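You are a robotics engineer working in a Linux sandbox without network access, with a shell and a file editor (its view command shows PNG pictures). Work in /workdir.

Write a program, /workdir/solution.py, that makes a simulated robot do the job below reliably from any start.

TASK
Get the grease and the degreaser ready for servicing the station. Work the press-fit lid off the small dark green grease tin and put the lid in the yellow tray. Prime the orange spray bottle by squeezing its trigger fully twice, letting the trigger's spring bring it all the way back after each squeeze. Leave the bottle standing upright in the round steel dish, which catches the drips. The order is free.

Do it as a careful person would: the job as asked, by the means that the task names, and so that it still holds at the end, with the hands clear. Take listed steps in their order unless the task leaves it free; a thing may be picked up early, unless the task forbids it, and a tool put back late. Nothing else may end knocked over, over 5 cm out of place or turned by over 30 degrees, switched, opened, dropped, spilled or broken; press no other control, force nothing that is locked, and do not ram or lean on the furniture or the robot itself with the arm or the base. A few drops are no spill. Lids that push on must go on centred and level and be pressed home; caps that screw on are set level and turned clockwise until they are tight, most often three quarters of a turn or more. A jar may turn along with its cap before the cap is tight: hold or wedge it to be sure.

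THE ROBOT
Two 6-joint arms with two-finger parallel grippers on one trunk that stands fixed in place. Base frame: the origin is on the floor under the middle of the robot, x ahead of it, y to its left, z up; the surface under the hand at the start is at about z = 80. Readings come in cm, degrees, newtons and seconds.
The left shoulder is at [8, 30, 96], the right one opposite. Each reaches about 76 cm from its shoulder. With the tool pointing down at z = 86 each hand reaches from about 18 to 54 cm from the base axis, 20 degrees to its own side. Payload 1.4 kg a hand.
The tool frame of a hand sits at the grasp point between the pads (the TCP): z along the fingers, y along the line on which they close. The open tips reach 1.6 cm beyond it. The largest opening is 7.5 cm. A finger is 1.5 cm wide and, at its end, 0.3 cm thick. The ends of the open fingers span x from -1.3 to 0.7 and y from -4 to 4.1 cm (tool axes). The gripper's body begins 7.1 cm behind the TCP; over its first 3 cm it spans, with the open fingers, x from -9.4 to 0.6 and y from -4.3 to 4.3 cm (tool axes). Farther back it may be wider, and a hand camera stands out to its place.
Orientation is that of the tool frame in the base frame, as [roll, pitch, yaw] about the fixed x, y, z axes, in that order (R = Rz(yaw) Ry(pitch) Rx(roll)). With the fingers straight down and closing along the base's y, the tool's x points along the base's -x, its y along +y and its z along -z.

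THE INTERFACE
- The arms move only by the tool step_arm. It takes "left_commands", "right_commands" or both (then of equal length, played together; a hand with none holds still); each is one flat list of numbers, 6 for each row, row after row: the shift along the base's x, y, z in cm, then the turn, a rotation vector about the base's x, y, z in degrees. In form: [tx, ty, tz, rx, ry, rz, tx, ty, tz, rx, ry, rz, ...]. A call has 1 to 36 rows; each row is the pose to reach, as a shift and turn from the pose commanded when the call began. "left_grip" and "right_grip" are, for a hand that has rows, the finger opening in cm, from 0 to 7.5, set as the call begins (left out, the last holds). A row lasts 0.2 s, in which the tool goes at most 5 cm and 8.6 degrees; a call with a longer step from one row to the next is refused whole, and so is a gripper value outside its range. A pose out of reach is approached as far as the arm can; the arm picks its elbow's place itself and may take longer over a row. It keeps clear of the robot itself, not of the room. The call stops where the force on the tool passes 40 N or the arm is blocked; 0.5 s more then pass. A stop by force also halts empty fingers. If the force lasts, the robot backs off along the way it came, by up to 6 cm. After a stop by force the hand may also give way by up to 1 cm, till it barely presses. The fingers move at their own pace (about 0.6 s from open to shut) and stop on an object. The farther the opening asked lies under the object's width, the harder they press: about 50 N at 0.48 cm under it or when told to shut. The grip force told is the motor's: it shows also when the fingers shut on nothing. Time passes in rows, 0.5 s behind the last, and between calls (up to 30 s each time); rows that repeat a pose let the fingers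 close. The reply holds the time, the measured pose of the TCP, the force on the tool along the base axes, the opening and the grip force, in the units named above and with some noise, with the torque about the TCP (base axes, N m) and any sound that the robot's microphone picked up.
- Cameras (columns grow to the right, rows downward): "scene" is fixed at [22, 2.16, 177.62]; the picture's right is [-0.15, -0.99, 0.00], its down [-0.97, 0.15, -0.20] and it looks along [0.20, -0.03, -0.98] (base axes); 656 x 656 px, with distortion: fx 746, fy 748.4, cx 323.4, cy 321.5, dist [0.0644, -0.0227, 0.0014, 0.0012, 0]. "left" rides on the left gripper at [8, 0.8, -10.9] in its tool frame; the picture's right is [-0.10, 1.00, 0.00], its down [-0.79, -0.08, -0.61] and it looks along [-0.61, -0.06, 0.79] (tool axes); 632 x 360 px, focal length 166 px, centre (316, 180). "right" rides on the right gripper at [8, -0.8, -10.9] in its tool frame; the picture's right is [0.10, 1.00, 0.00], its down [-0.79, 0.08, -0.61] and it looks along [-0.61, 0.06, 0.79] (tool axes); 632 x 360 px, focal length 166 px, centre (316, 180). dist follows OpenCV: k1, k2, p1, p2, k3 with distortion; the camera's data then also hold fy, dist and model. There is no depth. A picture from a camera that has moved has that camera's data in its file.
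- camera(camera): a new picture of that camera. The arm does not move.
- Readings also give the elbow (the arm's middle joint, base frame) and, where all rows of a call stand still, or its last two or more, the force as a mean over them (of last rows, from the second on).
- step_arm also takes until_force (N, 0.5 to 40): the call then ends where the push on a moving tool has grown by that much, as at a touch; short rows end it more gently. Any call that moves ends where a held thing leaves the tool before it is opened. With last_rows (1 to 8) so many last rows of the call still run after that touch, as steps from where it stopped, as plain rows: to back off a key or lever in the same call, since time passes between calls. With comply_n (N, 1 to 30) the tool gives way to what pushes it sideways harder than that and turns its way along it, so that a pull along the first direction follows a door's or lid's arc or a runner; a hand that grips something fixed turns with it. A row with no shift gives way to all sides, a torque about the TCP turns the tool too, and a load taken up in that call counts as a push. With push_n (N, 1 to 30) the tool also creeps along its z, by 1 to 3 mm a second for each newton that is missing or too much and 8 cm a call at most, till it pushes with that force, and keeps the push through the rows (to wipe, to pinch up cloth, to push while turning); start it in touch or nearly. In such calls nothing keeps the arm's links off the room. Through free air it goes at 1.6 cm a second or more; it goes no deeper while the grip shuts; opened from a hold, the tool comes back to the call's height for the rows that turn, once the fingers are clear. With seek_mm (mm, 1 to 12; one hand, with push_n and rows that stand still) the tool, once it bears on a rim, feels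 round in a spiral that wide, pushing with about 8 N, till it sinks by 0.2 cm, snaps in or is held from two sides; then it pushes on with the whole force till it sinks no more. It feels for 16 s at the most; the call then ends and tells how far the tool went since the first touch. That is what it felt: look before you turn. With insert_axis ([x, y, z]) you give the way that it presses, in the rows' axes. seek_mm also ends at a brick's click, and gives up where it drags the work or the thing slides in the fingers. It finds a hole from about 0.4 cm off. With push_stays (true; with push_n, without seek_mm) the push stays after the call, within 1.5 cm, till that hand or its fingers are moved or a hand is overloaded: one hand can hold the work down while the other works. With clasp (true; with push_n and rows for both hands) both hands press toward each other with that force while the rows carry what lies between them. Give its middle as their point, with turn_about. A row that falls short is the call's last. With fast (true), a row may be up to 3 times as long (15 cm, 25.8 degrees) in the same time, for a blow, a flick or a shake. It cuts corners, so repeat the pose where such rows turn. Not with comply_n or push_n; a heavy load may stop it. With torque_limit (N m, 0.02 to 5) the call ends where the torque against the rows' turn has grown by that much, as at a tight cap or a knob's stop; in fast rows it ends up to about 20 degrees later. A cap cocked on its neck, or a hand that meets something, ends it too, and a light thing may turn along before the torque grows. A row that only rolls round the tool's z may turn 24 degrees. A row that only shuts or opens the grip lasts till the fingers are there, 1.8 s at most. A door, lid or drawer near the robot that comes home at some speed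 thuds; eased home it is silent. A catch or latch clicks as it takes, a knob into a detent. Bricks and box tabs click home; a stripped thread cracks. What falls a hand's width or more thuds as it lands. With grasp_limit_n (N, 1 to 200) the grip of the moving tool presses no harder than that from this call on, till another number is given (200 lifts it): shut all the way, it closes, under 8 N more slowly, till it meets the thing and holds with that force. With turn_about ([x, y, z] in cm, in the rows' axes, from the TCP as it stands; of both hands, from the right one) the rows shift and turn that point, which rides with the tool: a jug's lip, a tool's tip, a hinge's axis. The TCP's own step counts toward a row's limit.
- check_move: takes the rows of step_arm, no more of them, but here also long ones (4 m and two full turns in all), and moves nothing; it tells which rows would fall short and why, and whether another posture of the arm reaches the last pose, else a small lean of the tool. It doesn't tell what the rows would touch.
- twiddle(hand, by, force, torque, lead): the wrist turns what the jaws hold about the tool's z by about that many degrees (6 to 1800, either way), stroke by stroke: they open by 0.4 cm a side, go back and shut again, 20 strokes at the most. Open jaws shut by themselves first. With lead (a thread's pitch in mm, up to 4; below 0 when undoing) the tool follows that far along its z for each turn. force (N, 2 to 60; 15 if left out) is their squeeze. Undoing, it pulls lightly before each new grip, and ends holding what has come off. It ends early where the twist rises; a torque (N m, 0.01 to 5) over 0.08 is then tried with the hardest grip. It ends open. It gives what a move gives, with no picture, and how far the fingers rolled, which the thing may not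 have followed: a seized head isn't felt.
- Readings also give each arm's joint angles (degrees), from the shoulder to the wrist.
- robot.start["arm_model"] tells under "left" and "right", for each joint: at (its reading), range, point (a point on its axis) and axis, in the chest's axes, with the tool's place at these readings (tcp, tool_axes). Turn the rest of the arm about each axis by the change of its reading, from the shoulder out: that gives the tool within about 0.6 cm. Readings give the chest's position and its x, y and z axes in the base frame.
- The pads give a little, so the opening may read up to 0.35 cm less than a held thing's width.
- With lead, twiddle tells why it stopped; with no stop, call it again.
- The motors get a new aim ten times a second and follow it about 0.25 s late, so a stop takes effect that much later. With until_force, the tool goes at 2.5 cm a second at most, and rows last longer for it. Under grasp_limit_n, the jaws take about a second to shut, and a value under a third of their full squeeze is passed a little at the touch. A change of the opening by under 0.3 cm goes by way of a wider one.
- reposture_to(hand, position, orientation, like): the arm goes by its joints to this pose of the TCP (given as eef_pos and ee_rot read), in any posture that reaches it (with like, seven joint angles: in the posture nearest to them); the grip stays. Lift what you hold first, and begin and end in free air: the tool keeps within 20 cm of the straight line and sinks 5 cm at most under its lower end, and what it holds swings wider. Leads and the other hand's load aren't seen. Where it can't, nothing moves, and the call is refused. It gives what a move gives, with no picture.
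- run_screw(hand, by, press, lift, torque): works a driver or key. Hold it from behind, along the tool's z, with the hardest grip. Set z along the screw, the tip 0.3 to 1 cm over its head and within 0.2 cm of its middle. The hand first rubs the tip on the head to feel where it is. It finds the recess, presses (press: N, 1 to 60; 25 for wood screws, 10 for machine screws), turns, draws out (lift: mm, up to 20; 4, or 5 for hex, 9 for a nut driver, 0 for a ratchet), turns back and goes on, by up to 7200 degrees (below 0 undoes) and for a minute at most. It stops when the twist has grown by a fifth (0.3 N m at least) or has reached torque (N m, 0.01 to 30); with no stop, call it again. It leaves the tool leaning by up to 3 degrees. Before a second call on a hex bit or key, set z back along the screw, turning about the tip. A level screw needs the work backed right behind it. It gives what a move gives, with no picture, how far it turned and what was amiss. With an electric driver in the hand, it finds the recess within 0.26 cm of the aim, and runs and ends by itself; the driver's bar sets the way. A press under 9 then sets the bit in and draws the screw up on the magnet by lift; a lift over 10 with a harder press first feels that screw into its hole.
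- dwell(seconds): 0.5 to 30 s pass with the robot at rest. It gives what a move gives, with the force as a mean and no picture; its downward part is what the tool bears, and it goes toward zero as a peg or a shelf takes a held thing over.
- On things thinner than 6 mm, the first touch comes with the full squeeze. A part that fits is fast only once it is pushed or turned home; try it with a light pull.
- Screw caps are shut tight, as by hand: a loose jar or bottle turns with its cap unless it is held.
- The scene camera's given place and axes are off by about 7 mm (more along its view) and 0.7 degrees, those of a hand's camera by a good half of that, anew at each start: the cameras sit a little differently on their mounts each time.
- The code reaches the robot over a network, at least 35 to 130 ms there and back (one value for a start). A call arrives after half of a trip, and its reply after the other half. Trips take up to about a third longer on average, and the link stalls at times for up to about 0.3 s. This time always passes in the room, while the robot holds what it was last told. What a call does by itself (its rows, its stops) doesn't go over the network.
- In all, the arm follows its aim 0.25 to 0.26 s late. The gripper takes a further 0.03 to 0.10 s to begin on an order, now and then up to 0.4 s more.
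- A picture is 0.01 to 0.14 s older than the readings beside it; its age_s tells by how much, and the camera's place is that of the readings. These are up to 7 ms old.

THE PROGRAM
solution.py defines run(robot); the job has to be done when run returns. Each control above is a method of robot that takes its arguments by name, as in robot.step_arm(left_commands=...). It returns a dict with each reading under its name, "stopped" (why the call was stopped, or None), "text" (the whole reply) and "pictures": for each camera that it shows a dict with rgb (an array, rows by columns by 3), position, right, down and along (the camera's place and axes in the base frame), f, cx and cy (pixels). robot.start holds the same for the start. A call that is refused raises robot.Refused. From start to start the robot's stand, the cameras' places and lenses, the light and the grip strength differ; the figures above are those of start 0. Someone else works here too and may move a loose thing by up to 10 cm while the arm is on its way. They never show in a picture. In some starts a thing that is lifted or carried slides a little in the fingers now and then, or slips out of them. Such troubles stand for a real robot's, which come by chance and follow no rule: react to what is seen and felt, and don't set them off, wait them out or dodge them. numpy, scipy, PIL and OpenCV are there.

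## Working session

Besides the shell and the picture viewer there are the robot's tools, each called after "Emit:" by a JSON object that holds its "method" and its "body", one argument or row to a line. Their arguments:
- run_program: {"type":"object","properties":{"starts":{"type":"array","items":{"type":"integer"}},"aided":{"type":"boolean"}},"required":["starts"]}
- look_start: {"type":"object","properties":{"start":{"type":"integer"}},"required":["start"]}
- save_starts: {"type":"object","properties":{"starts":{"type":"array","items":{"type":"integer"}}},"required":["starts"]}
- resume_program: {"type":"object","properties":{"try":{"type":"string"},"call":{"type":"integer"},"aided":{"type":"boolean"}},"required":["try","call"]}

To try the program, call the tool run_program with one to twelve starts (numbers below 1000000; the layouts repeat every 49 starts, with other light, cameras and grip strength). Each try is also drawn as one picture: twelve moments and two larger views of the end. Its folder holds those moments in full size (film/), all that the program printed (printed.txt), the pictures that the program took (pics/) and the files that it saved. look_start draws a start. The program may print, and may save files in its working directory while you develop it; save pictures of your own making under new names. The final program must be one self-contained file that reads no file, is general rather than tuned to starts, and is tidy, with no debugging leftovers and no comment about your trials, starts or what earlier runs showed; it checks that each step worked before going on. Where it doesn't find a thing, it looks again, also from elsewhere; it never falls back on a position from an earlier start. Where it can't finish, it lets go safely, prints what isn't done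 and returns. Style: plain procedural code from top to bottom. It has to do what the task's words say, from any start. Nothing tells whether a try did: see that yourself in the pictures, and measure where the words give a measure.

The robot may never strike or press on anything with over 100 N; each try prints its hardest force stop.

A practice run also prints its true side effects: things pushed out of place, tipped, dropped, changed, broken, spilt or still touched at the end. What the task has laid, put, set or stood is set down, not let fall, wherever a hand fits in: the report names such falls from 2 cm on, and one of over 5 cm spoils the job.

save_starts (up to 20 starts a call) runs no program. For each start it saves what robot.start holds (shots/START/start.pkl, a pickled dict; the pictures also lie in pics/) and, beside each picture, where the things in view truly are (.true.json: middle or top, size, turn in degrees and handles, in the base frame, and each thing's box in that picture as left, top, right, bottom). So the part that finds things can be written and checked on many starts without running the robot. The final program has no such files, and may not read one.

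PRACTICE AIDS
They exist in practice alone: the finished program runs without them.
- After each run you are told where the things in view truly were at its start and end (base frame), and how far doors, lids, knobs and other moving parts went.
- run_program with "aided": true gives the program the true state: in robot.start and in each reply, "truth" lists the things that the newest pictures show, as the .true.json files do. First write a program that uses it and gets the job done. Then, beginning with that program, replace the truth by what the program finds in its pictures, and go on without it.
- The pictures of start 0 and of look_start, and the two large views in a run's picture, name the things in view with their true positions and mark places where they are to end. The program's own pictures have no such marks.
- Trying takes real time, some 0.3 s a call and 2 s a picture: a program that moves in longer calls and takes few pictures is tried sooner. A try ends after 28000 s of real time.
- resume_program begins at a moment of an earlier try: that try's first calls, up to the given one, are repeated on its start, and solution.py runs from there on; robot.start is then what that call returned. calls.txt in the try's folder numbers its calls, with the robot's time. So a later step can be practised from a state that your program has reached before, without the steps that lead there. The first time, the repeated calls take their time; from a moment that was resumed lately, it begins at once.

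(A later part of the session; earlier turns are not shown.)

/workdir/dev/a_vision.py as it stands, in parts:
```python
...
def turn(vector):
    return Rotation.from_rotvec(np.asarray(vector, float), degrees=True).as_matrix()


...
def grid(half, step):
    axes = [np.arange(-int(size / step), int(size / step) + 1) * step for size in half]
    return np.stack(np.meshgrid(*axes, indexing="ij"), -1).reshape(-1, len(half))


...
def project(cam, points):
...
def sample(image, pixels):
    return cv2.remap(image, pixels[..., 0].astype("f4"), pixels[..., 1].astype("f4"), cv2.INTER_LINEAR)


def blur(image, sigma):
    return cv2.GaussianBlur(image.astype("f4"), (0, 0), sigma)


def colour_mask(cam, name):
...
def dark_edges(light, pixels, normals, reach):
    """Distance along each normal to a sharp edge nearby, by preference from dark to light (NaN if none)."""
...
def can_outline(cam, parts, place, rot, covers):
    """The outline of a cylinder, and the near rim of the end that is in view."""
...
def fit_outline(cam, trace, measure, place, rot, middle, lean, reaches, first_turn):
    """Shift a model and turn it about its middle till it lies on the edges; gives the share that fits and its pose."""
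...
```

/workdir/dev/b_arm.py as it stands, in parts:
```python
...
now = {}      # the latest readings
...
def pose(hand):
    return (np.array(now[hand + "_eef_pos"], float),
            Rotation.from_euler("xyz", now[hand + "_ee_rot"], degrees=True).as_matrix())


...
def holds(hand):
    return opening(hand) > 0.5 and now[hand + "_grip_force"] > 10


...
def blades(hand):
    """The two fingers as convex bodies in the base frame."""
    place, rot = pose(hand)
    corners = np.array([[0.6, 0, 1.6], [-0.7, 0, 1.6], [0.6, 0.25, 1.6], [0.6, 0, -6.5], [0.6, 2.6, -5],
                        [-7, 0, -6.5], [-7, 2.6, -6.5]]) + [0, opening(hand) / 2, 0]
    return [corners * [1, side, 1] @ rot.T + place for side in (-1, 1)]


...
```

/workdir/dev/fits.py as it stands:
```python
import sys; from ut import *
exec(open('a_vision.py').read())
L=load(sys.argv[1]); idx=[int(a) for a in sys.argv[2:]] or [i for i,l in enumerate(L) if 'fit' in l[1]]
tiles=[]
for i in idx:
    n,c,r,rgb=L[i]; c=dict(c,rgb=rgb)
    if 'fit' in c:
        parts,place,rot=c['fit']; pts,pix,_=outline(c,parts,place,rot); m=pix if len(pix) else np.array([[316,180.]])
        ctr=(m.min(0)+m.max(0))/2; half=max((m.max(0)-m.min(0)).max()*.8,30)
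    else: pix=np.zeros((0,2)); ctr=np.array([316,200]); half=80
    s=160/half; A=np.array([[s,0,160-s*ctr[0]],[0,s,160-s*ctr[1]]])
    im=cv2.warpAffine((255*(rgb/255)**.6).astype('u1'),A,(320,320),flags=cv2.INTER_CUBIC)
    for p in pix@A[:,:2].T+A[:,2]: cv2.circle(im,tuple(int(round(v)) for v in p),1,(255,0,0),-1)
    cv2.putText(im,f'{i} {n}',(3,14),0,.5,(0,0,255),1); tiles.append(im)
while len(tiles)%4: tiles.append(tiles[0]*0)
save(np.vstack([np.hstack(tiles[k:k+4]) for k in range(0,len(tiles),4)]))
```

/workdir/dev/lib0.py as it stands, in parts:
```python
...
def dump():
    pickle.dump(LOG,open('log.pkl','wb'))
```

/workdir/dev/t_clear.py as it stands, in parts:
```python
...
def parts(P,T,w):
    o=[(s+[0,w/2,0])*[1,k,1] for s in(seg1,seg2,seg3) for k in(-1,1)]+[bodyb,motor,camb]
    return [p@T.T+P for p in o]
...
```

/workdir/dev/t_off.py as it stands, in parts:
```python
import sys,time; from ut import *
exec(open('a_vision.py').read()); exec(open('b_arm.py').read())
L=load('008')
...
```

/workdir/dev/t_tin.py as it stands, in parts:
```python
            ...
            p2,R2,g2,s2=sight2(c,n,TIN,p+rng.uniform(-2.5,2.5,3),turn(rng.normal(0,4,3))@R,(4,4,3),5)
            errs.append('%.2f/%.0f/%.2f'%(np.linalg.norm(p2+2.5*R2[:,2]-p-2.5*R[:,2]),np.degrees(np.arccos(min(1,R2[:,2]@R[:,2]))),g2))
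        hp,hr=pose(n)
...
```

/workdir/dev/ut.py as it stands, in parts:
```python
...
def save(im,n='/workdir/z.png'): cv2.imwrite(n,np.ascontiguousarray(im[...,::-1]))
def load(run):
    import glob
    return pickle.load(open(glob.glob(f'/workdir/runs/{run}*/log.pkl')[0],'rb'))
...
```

Emit:
{"method": "run_program", "body": {
  "starts": [0],
  "aided": true
}}

```text
start 0: the program ran to its end; ended at 139 s after 131 calls; force stops 0; side effects: grease tin was pushed out of place; grease tin/lid is still touched; picture: runs/011_start0/film.png
truly, at the start (base frame, cm): grease tin middle [48.2, 9.0, 82.5], turned -90.0 degrees; degreaser bottle trigger middle [45.2, -1.1, 98.0], turned to -0.0 degrees (shut 0.0, open 20.0); degreaser bottle middle [45.2, -4.2, 91.2], turned -90.0 degrees; parts dish top [48.0, -21.0, 81.4], turned -90.0 degrees; reject tray middle [46.0, 23.0, 80.6], turned -90.0 degrees; steel parts dish middle [48.0, -21.0, 82.1], turned -90.0 degrees; grease tin lid middle [48.2, 9.0, 84.8], turned -90.0 degrees; spare end cap middle [66.5, 28.7, 80.7], turned -90.0 degrees; wide-bore cylinder body middle [66.6, 35.5, 81.5], turned 82.0 degrees; spare end cap middle [66.5, 23.7, 80.7], turned -90.0 degrees; wide-bore cylinder body middle [66.4, 40.4, 81.5], turned -136.0 degrees; upper coils middle [71.5, 29.9, 81.7], slid to 0.0 (shut 0.0, open 0.8); upper coils middle [71.5, 27.5, 81.7], slid to 0.0 (shut 0.0, open 0.8); coil spring middle [71.5, 29.9, 80.9], turned 153.0 degrees; coil spring middle [71.5, 27.5, 80.9], turned -12.0 degrees; upper coils middle [71.2, 22.5, 81.7], slid to 0.0 (shut 0.0, open 0.8)
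truly, at the end (base frame, cm): grease tin middle [48.3, 11.2, 89.6], turned -99.0 degrees; degreaser bottle trigger middle [49.8, -18.0, 99.4], turned to -0.0 degrees (shut 0.0, open 20.0); degreaser bottle middle [49.1, -21.0, 92.6], turned -103.0 degrees; parts dish top [48.0, -21.0, 81.4], turned -90.0 degrees; grease tin lid middle [48.3, 12.5, 91.5], turned -99.0 degrees; reject tray middle [46.0, 23.0, 80.6], turned -90.0 degrees; spare end cap middle [66.5, 23.7, 80.7], turned -90.0 degrees; spare end cap middle [66.5, 28.7, 80.7], turned -90.0 degrees; upper coils middle [71.2, 22.5, 81.7], slid to 0.0 (shut 0.0, open 0.8); coil spring middle [71.2, 22.5, 80.9], turned 76.0 degrees; upper coils middle [71.7, 25.0, 81.7], slid to 0.0 (shut 0.0, open 0.8); coil spring middle [71.7, 25.0, 80.9], turned -173.0 degrees; tray of spare parts middle [71.5, 26.2, 80.6], turned -90.0 degrees; upper coils middle [71.5, 27.5, 81.7], slid to 0.0 (shut 0.0, open 0.8); coil spring middle [71.5, 27.5, 80.9], turned -12.0 degrees; steel parts dish middle [48.0, -21.0, 82.1], turned -90.0 degrees
truly, parts that move: degreaser bottle trigger turns from 0 (shut) to 20 (open) degrees: -0 at the start, -0 to 20 on the way, -0 at the end; upper coils slides from 0 (shut) to 8 (open) mm: 0 at the start, 0 to 0 on the way, 0 at the end; spring feeder slide slides from 0 (shut) to 66 (open) mm: 0 at the start, 0 to 0 on the way, 0 at the end
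18, -5]  ['heard: click']
see#25 t 89.4 r bottle [ 49.05 -22.99  80.67] [3.4  4.29] 84 | 0.66 tip [ 1.52 -0.8  14.96] w 7.47 [[49.1, -21.0, 92.6], -102.0, 0] [[49.8, -18.0, 99.4], -0.0]
note       r t 93.6 p [49.47, -20.72, 95.51] F [0.4, 2.0, 0.5] w 4.89 28.1 q [23, 13, 146, -66, 120, -4]  ['heard: click']
squeeze    r t 93.6 p [49.47, -20.72, 95.51] F [0.4, 2.0, 0.5] w 4.89 28.1 q [23, 13, 146, -66, 120, -4]  ['heard: click']
see#26 t 93.6 r bottle [ 49.15 -22.68  80.65] [3.78 4.15] 79 | 0.77 tip [ 0.85 -0.78 14.98] w 4.89 [[49.2, -20.6, 92.6], -104.0, 0] [[49.8, -18.4, 99.4], 20.0]
see#27 t 100.5 r bottle [ 49.04 -22.93  80.69] [3.26 4.3 ] 83 | 0.69 tip [ 1.72 -0.81 14.95] w 7.5 [[49.1, -21.0, 92.6], -103.0, 0] [[49.8, -18.0, 99.4], -0.0]
see#28 t 107.0 r bottle [ 49.41 -22.92  80.52] [1.38 4.72] 79 | 0.85 tip [ 0.87  8.97 15.92] w 7.5 [[49.1, -21.0, 92.6], -103.0, 0] [[49.8, -18.0, 99.4], -0.0]
find#29 tray 0.99 [45.55 21.77 80.  ] 0 [[46.0, 23.0, 80.6], -90.0, 0]
find#30 dish 0.60 [ 48.   -23.25  80.  ] 0.0 [[48.0, -21.0, 82.1], -90.0, 0]
find#31 tin 0.51 [ 67.7  -41.86  80.  ] 0 0.60 [67.36 -3.62 80.  ] 0 1.00 [47.79  7.45 80.  ] 0 [[48.2, 9.0, 82.5], -90.0, 0]
see#32 t 113.9 l tin [48.08 10.32 78.63] [ 4.72 -3.32] -29 | 0.91 tip [-3.82 -2.54 12.  ] w 7.48 [[48.2, 9.0, 82.5], -90.0, 0]
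see#33 t 116.9 l tin [48.24 10.03 78.96] [ 5.01 -3.71] -29 | 0.90 tip [-2.07  0.24  7.74] w 7.48 [[48.2, 9.0, 82.5], -90.0, 0]
see#34 t 119.2 l tin [48.24  9.71 79.12] [ 4.81 -3.97] -29 | 0.87 tip [-0.95  0.38  5.62] w 7.48 [[48.2, 9.0, 82.5], -90.0, 0]
see#35 t 120.3 l tin [48.25  9.76 79.16] [ 4.83 -3.9 ] -29 | 0.88 tip [-0.7  -0.1   5.78] w 7.48 [[48.2, 9.0, 82.5], -90.0, 0]
see#36 t 122.2 l tin [48.39  9.75 79.23] [ 4.92 -3.99] -29 | 0.82 tip [-0.02 -0.03  3.82] w 7.48 [[48.2, 9.0, 82.5], -90.0, 0]
grip       l t 125.2 p [48.27, 9.67, 84.58] F [-0.8, -0.3, 1.4] w 4.59 37.7 q [26, 40, 80, 40, 90, -3]  
see#37 t 125.2 l tin [48.33  9.75 79.29] [ 4.47 -4.22] -28 | 0.87 tip [0.11 0.04 3.8 ] w 4.59 [[48.2, 9.0, 82.5], -90.0, 0]
see#38 t 129.9 l tin [48.56  9.65 86.3 ] [ 6.3 30.3] -31 | 0.85 tip [0.08 0.03 3.8 ] w 4.59 [[48.3, 11.2, 89.6], -99.0, 35]
see#39 t 134.8 r tin [49.62 10.92 84.94] [ 2.68 30.12] -30 | 0.57 tip [ 0.03 -8.79  1.29] w 7.5 [[48.3, 11.2, 89.6], -99.0, 35]
see#40 t 138.5 r tin [48.8   8.72 84.1 ] [ 3.13 30.63] -30 | 0.44 tip [-0.13 -2.19  2.95] w 7.5 [[48.3, 11.2, 89.6], -99.0, 35]
Not done: the right camera did not find the tin where it was expected
```

```bash
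cd /workdir/dev; head -36 ../runs/011_start0/printed.txt | cut -c1-220; python3 fits.py 011 32 36 37 38 39 40; python3 - <<'E'
from ut import *
L=load('011'); save(np.vstack([np.hstack([L[39][3],L[40][3]]),np.hstack([L[41][3][150:510,:632],L[38][3]])]),'/workdir/z2.png')
E
```

```text
calib left [ 0.12  0.79 -0.34] 0.99
calib right [0.18 0.11 0.05] 0.96
find#0 dish 0.81 [ 47.75 -23.25  80.  ] 0.0 [[48.0, -21.0, 82.1], -90.0, 0]
find#1 bottle 0.98 [44.87 -6.56 80.  ] 92 [[45.2, -4.2, 91.2], -90.0, 0]
find#2 bottle 0.98 [44.88 -6.56 80.  ] 92 [[45.2, -4.2, 91.2], -90.0, 0]
see#3 t 9.3 r bottle [45.79 -6.23 78.94] [0.97 5.17] 94 | 0.86 tip [-1.58 11.34 16.02] w 7.5 [[45.2, -4.2, 91.2], -90.0, 0] [[45.2, -1.1, 98.0], -0.0]
see#4 t 15.2 r bottle [45.77 -6.39 79.2 ] [1.57 5.02] 95 | 0.82 tip [ 0.32  2.9  15.52] w 4.7 [[45.2, -4.2, 91.2], -90.0, 0] [[45.2, -1.1, 98.0], -0.0]
see#5 t 17.9 r bottle [45.76 -6.46 79.19] [1.91 5.06] 96 | 0.78 tip [ 0.06  1.33 15.54] w 4.7 [[45.2, -4.2, 91.2], -90.0, 0] [[45.2, -1.1, 98.0], -0.0]
see#6 t 20.7 r bottle [45.68 -6.48 79.26] [2.79 5.34] 95 | 0.72 tip [-0.03  0.06 15.39] w 4.7 [[45.2, -4.2, 91.2], -90.0, 0] [[45.2, -1.1, 98.0], -0.0]
see#7 t 22.9 r bottle [45.66 -6.53 79.37] [4.17 5.33] 97 | 0.70 tip [ 0.08 -0.68 15.44] w 4.7 [[45.4, -4.1, 91.3], -90.0, 1] [[45.5, -1.1, 98.0], -0.0]
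grip       r t 26.4 p [45.91, -5.08, 94.54] F [-3.8, -2.2, 0.6] w 3.25 39.3 q [46, 22, 137, -66, 131, -3]  
see#8 t 26.4 r bottle [45.76 -6.47 79.28] [2.27 5.19] 95 | 0.80 tip [ 0.03 -1.14 15.34] w 3.25 [[45.2, -4.1, 91.3], -89.0, 0] [[45.2, -1.0, 98.0], -0.0]
see#9 t 32.7 r bottle [45.43 -8.04 85.04] [ 4.5  10.81] 110 | 0.72 tip [-0.22 -0.86 16.19] w 3.31 [[45.3, -4.6, 96.6], -79.0, 5] [[44.8, -1.0, 103.1], -0.0]
see#10 t 36.6 r bottle [45.84 -6.43 85.55] [2.4  5.21] 95 | 0.77 tip [-0.22 -0.85 16.2 ] w 3.31 [[45.6, -4.2, 97.3], -94.0, 2] [[45.6, -1.1, 104.1], -0.0]
find#11 dish 0.82 [ 47.75 -23.25  80.  ] 0.0 [[48.0, -21.0, 82.1], -90.0, 0]
see#12 t 41.5 r bottle [ 48.47 -22.83  86.23] [2.85 4.55] 102 | 0.73 tip [-0.3  -0.86 16.22] w 3.31 [[48.5, -20.7, 98.2], -93.0, 3] [[48.3, -17.7, 105.0], -0.0]
find#13 dish 0.37 [ 47.75 -23.    80.  ] 0.0 [[48.0, -21.0, 82.1], -90.0, 0]
see#14 t 47.0 r bottle [ 48.87 -23.11  81.44] [1.51 5.29] 89 | 0.77 tip [-0.22 -0.91 16.19] w 3.31 [[48.6, -20.8, 93.3], -100.0, 3] [[48.7, -17.7, 100.1], -0.0]
see#15 t 50.7 r bottle [ 48.4  -23.28  80.69] [3.37 5.52] 91 | 0.76 tip [-0.28 -0.91 16.22] w 3.29 [[48.6, -20.9, 92.7], -100.0, 2] [[48.9, -17.8, 99.5], -0.0]
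see#16 t 54.8 r bottle [ 48.2  -23.28  80.64] [6.15 4.62] 94 | 0.73 tip [ 0.06 -0.39 16.36] w 4.68 [[49.0, -21.0, 92.6], -100.0, 0] [[49.5, -18.0, 99.4], -0.0]
see#17 t 56.8 r bottle [ 48.52 -23.42  80.63] [4.97 4.73] 89 | 0.72 tip [ 0.02 -0.46 16.3 ] w 4.68 [[49.0, -21.0, 92.6], -100.0, 0] [[49.5, -18.0, 99.4], -0.0]
see#18 t 58.9 r bottle [ 48.31 -23.35  80.66] [6.24 4.5 ] 91 | 0.72 tip [-0.28 -0.22 15.98] w 4.68 [[49.0, -21.0, 92.6], -100.0, 0] [[49.5, -18.0, 99.4], -0.0]
see#19 t 64.7 r bottle [ 49.01 -23.12  80.53] [2.53 4.97] 84 | 0.86 tip [ 0.31  4.29 15.65] w 4.68 [[49.0, -21.0, 92.6], -100.0, 0] [[49.5, -18.0, 99.4], -0.0]
see#20 t 68.7 r bottle [ 49.13 -23.16  80.64] [3.02 4.56] 85 | 0.82 tip [ 1.66  3.38 14.93] w 7.48 [[49.0, -21.0, 92.6], -100.0, 0] [[49.5, -18.0, 99.4], -0.0]
see#21 t 73.1 r bottle [ 49.   -23.15  80.67] [3.16 4.5 ] 85 | 0.76 tip [ 1.61  1.38 15.31] w 7.48 [[49.0, -21.0, 92.6], -100.0, 0] [[49.5, -18.0, 99.4], -0.0]
see#22 t 76.6 r bottle [ 49.   -23.2   80.64] [3.11 4.43] 85 | 0.71 tip [ 1.54  0.17 15.05] w 7.48 [[49.0, -21.0, 92.6], -100.0, 0] [[49.5, -18.0, 99.4], -0.0]
see#23 t 79.3 r bottle [ 48.92 -23.22  80.62] [3.37 4.3 ] 86 | 0.63 tip [ 1.53 -0.93 15.23] w 7.48 [[49.0, -21.0, 92.6], -100.0, 0] [[49.5, -18.0, 99.4], -0.0]
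note       r t 83.5 p [49.35, -20.9, 95.48] F [-0.4, 1.4, 0.1] w 4.85 29.8 q [23, 12, 147, -66, 119, -4]  ['heard: click']
squeeze    r t 83.5 p [49.35, -20.9, 95.48] F [-0.4, 1.4, 0.1] w 4.85 29.8 q [23, 12, 147, -66, 119, -4]  ['heard: click']
see#24 t 83.5 r bottle [ 49.05 -22.8   80.69] [4.28 4.06] 80 | 0.80 tip [ 0.8  -0.65 14.9 ] w 4.85 [[49.2, -20.7, 92.6], -103.0, 0] [[49.7, -18.5, 99.4], 20.0]
note       r t 86.6 p [49.36, -20.93, 95.41] F [-0.6, 2.5, -3.2] w 5.36 16.1 q [22, 12, 147, -66, 118, -5]  ['heard: click']
see#25 t 89.4 r bottle [ 49.05 -22.99  80.67] [3.4  4.29] 84 | 0.66 tip [ 1.52 -0.8  14.96] w 7.47 [[49.1, -21.0, 92.6], -102.0, 0] [[49.8, -18.0, 99.4], -0.0]
note       r t 93.6 p [49.47, -20.72, 95.51] F [0.4, 2.0, 0.5] w 4.89 28.1 q [23, 13, 146, -66, 120, -4]  ['heard: click']
squeeze    r t 93.6 p [49.47, -20.72, 95.51] F [0.4, 2.0, 0.5] w 4.89 28.1 q [23, 13, 146, -66, 120, -4]  ['heard: click']
see#26 t 93.6 r bottle [ 49.15 -22.68  80.65] [3.78 4.15] 79 | 0.77 tip [ 0.85 -0.78 14.98] w 4.89 [[49.2, -20.6, 92.6], -104.0, 0] [[49.8, -18.4, 99.4], 20.0]
see#27 t 100.5 r bottle [ 49.04 -22.93  80.69] [3.26 4.3 ] 83 | 0.69 tip [ 1.72 -0.81 14.95] w 7.5 [[49.1, -21.0, 92.6], -103.0, 0] [[49.8, -18.0, 99.4], -0.0]
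```

View /workdir/z.png

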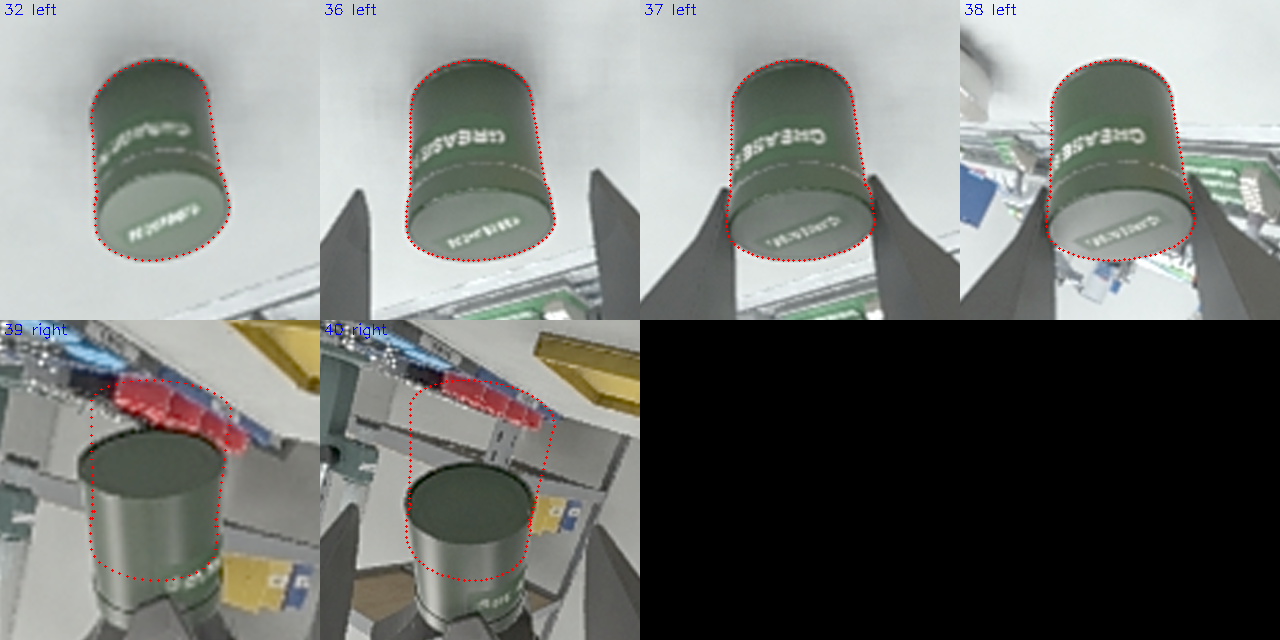

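View /workdir/z2.png

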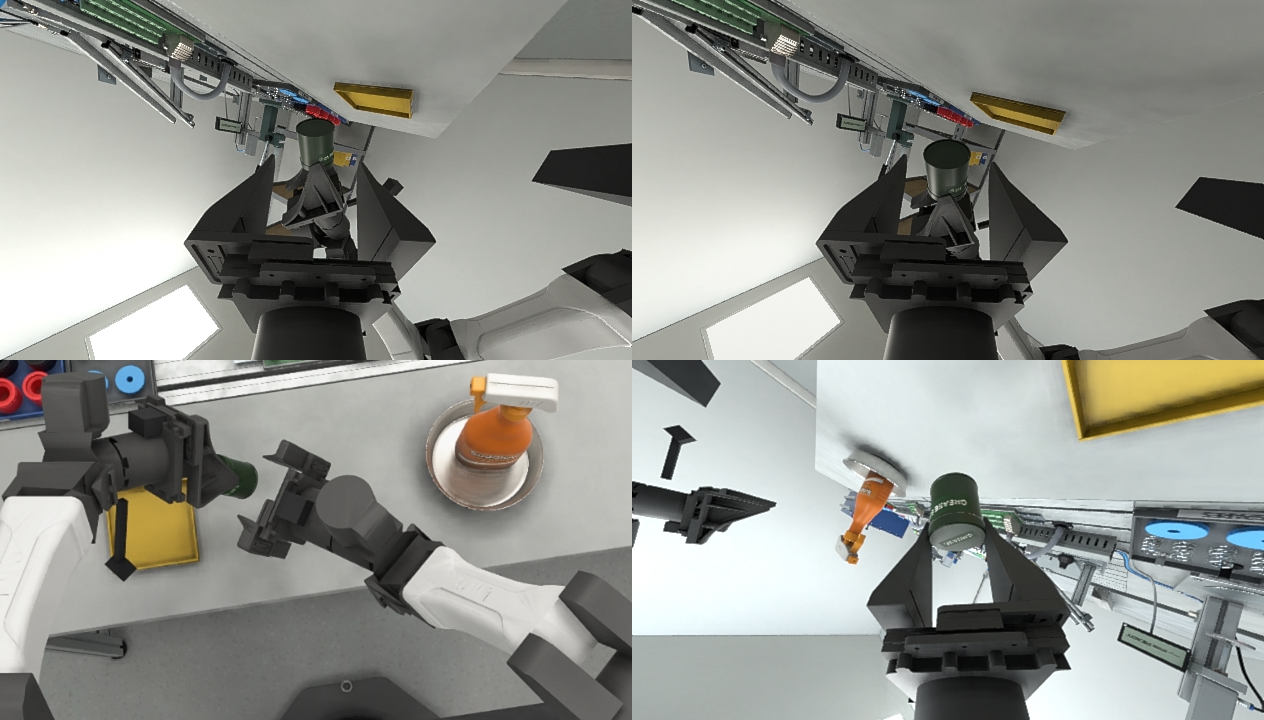

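```bash
cd /workdir/dev; cat > t_tin2.py <<'E'
import sys,time; from ut import *
exec(open('a_vision.py').read()); exec(open('b_arm.py').read())
from multiprocessing import Pool
if len(sys.argv)>1: exec(open(sys.argv[1]).read())
# dataset: (run, index, parts name); the reference pose is kept in ref.pkl
import os
DS=eval(open('ds.txt').read())
REF=pickle.load(open('ref.pkl','rb')) if os.path.exists('ref.pkl') else {}
Ls={r:load(r) for r in {d[0] for d in DS}}
def one(d):
    run,i=d[:2]; n,c,r,rgb=Ls[run][i]; c=dict(c,rgb=rgb); now.update(r); parts,place,rot=c['fit']
    rng=np.random.default_rng(i)
    other='left' if n=='right' else 'right'
    def own(p,R):
        if not holds(other): return []
        tip=pose(other)[0]+1.6*pose(other)[1][:,2]
        at=np.array([0,0,3.9]) if other=='left' else np.array([0,0,1.4])+.7*R.T@pose(other)[1][:,2]
        return [(b-tip)@R+at for b in blades(other)]
    if (run,i) in REF: p,R=REF[run,i]
    else:
        _,p,R=max((fit_can(c,parts,place+rng.uniform(-2,2,3)*(k>0),rot,(3,3,3),4,blades(n),own(place,rot)) for k in range(6)),key=lambda f:f[0])
    out=[]; t=time.time()
    for k in range(8):
        half=3.5 if k<4 else 1.2; R0=turn(rng.normal(0,3 if k<4 else 1.5,3))@R
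        g2,p2,R2=fit_can(c,parts,p+rng.uniform(-.7,.7,3)*half,R0,(half,)*3,5 if k<4 else 2,blades(n),own(p,R))
        out.append((np.linalg.norm(p2+2.5*R2[:,2]-p-2.5*R[:,2]),np.degrees(np.arccos(min(1,R2[:,2]@R[:,2]))),g2))
    t=(time.time()-t)/8
    pts,pix,_=can_outline(c,parts,p,R,blades(n)); m=pix
    ctr=(m.min(0)+m.max(0))/2; half=max((m.max(0)-m.min(0)).max()*.8,30)
    sc=110/half; A=np.array([[sc,0,110-sc*ctr[0]],[0,sc,110-sc*ctr[1]]])
    im=cv2.warpAffine((255*(rgb/255)**.6).astype('u1'),A,(220,220),flags=cv2.INTER_CUBIC)
    for q in (pix@A[:,:2].T+A[:,2])[::2]: cv2.circle(im,tuple(int(round(v)) for v in q),1,(255,0,0),-1)
    cv2.putText(im,f'{run} {i} {n[0]}',(3,14),0,.5,(0,0,255),1)
    return (run,i),(p,R),np.array(out),im,t
cv2.setNumThreads(1)
res=Pool().map(one,DS); tiles=[]
for key,ref,o,im,t in res:
    bad=(o[:,0]>.35).sum()
    if bad or key not in REF: print(key,'bad',bad,'%.1fs'%t,*['%.2f/%.0f/%.2f'%tuple(x) for x in o]); tiles.append(im)
allo=np.vstack([r[2] for r in res]); b=allo[:,0]>.35
print('bad',b.sum(),'of',len(b),'median err',np.median(allo[:,:2],0),'p90',np.percentile(allo[:,:2],90,0),'share good p2/p10',np.percentile(allo[~b,2],[2,10]),'share bad max',allo[b,2].max() if b.any() else 0)
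pickle.dump({k:r for k,r,*_ in res},open('ref_new.pkl','wb'))
if tiles:
    while len(tiles)%7: tiles.append(tiles[0]*0)
    save(np.vstack([np.hstack(tiles[k:k+7]) for k in range(0,len(tiles),7)]))
E
echo "[('008',i) for i in range(31,38)]+[('010',i) for i in range(2,8)]+[('011',i) for i in range(32,41)]" > ds.txt
cat > v1.py <<'E'
def edge_field(grey, weak):
    """Edge directions as the cosine and sine of twice their angle, fading out where the edges are weak."""
    fine = blur(grey - blur(grey, 3), 0.6)
    gx, gy = cv2.Sobel(fine, -1, 1, 0) / 8, cv2.Sobel(fine, -1, 0, 1) / 8
    xx, yy, xy = (blur(product, 0.8) for product in (gx * gx, gy * gy, gx * gy))
    return np.dstack([xx - yy, 2 * xy]) / (xx + yy + weak ** 2)[..., None]

def fit_can(cam, parts, place, rot, half, lean, covers, own=()):
    light = np.log(blur(cam["rgb"], 0.6) + 20)
    likeness = 0.5 * colour_mask(cam, "green") - light[..., 1] / 0.7
    field = edge_field(np.log(cam["rgb"].mean(2) + 20), 0.02)

    def trace(at, turned):
        return can_outline(cam, parts, at, turned, covers + [part @ turned.T + at for part in own])

    def measure(pixels, normals, reach):
        return dark_edges(light, pixels, normals, reach)

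    def best_shifts(place, half, step, count):
        points, pixels, normals = trace(place, rot)
        if len(points) < 12: return [place]
        pick = np.linspace(0, len(points) - 1, 90).astype(int)
        points, normals = points[pick] @ rot.T + place, normals[pick]
        scale = cam["f"] / max((points.mean(0) - cam["position"]) @ cam["along"], 5)
        shifts = grid(half, step)
        at = project(cam, points + shifts[:, None])
        along = (sample(blur(field, 0.3 * step * scale), at) * np.c_[normals[:, 0] ** 2 - normals[:, 1] ** 2, 2 * normals.prod(1)]).sum(2)
        soft = blur(likeness, 0.3 * step * scale)
        drop = sample(soft, at - 0.6 * step * scale * normals) - sample(soft, at + 0.6 * step * scale * normals)
        score = (along + DARK * np.clip(drop, -.3, 1)).mean(1)
        found = []
        for _ in range(count):
            found.append(place + shifts[score.argmax()])
            score[np.abs(at - at[score.argmax()]).mean((1, 2)) < 0.4 * scale] = -9
        return found

    places = [best_shifts(rough, (.75, .75, .75), .25, 1)[0] for rough in best_shifts(place, half, 0.5, 3)]
    fits = [fit_outline(cam, trace, measure, place, rot, parts[0][:, 2].mean(), lean, (5, 3, 2, 2),
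                        way * lean * cam["right"]) for way in (0, -1.4, 1.4) for place in places]
    return max(fits, key=lambda fit: fit[0])
DARK=.5
E
nproc; time python3 t_tin2.py v1.py
```

```text
2
('008', 31) bad 0 0.6s 0.01/0/0.90 0.01/0/0.89 0.04/0/0.91 0.02/0/0.89 0.00/0/0.89 0.02/0/0.89 0.00/0/0.89 0.01/0/0.90
('008', 32) bad 0 0.8s 0.02/0/0.87 0.01/0/0.86 0.02/0/0.85 0.04/0/0.87 0.01/0/0.84 0.01/0/0.85 0.00/0/0.84 0.03/0/0.85
('008', 33) bad 0 0.8s 0.07/1/0.80 0.10/1/0.81 0.19/2/0.81 0.19/2/0.81 0.01/0/0.80 0.03/0/0.82 0.09/1/0.80 0.03/0/0.81
('008', 34) bad 0 0.8s 0.00/0/0.84 0.01/0/0.83 0.00/0/0.83 0.02/0/0.83 0.00/0/0.82 0.03/0/0.82 0.01/0/0.82 0.01/0/0.81
('008', 35) bad 1 0.9s 0.01/0/0.82 0.01/0/0.82 0.33/2/0.77 0.02/0/0.81 0.02/0/0.82 0.02/0/0.82 0.04/0/0.81 0.39/2/0.77
('008', 36) bad 0 0.7s 0.05/0/0.92 0.02/0/0.91 0.01/0/0.91 0.01/0/0.91 0.03/1/0.88 0.01/0/0.90 0.05/0/0.89 0.05/1/0.88
('008', 37) bad 0 0.9s 0.03/0/0.85 0.01/0/0.84 0.02/0/0.84 0.00/0/0.83 0.01/0/0.84 0.03/1/0.84 0.02/1/0.83 0.03/0/0.84
('010', 2) bad 0 0.8s 0.03/0/0.87 0.01/0/0.87 0.04/0/0.88 0.01/0/0.87 0.01/1/0.86 0.05/1/0.84 0.01/1/0.87 0.01/0/0.87
('010', 3) bad 1 0.8s 0.30/4/0.84 0.27/4/0.85 0.25/4/0.84 0.22/4/0.86 0.08/1/0.81 0.38/3/0.80 0.09/1/0.81 0.35/3/0.82
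('010', 4) bad 0 0.7s 0.02/0/0.91 0.00/0/0.91 0.04/1/0.91 0.00/0/0.91 0.09/1/0.89 0.13/1/0.88 0.03/1/0.91 0.03/0/0.91
('010', 5) bad 0 0.8s 0.02/1/0.90 0.05/1/0.88 0.03/0/0.92 0.02/0/0.92 0.08/2/0.87 0.04/0/0.88 0.03/0/0.88 0.03/1/0.88
('010', 6) bad 0 0.8s 0.10/3/0.91 0.02/0/0.91 0.09/2/0.91 0.12/2/0.91 0.02/1/0.87 0.02/0/0.89 0.03/0/0.90 0.02/0/0.90
('010', 7) bad 0 0.6s 0.06/1/0.94 0.02/0/0.94 0.08/1/0.94 0.07/1/0.94 0.07/1/0.93 0.05/2/0.91 0.07/1/0.94 0.01/0/0.94
('011', 32) bad 0 0.6s 0.01/0/0.91 0.01/0/0.92 0.01/0/0.91 0.01/0/0.91 0.01/0/0.91 0.02/0/0.92 0.01/0/0.91 0.01/0/0.91
('011', 33) bad 0 0.6s 0.00/0/0.90 0.00/0/0.91 0.00/0/0.91 0.00/0/0.91 0.00/0/0.90 0.01/0/0.91 0.00/0/0.90 0.01/0/0.91
('011', 34) bad 0 0.8s 0.01/0/0.88 0.01/0/0.88 0.01/0/0.88 0.00/0/0.87 0.00/0/0.87 0.01/0/0.87 0.01/0/0.88 0.01/0/0.88
('011', 35) bad 0 0.8s 0.00/0/0.89 0.01/0/0.89 0.00/0/0.88 0.01/0/0.89 0.01/0/0.87 0.01/0/0.88 0.00/0/0.88 0.01/0/0.87
('011', 36) bad 0 0.8s 0.01/0/0.84 0.00/0/0.83 0.01/0/0.83 0.01/0/0.84 0.01/1/0.83 0.01/0/0.82 0.01/1/0.82 0.01/0/0.82
('011', 37) bad 0 0.7s 0.01/0/0.87 0.01/0/0.88 0.01/0/0.87 0.01/0/0.88 0.01/0/0.86 0.01/1/0.86 0.00/0/0.87 0.01/1/0.86
('011', 38) bad 0 0.7s 0.01/0/0.85 0.01/0/0.84 0.00/0/0.85 0.00/0/0.85 0.02/0/0.85 0.00/0/0.84 0.01/0/0.85 0.01/0/0.85
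('011', 39) bad 0 0.6s 0.08/1/0.81 0.17/1/0.80 0.17/1/0.81 0.04/0/0.81 0.03/1/0.80 0.17/0/0.81 0.02/1/0.79 0.10/1/0.80
('011', 40) bad 0 0.8s 0.08/1/0.82 0.02/1/0.82 0.04/1/0.82 0.02/0/0.82 0.18/1/0.81 0.16/1/0.81 0.12/1/0.80 0.07/1/0.82
bad 2 of 176 median err [0.02 0.27] p90 [0.11 1.23] share good p2/p10 [0.8  0.81] share bad max 0.8011145928203128
real	2m0.758s
user	3m45.257s
sys	0m4.410s
```

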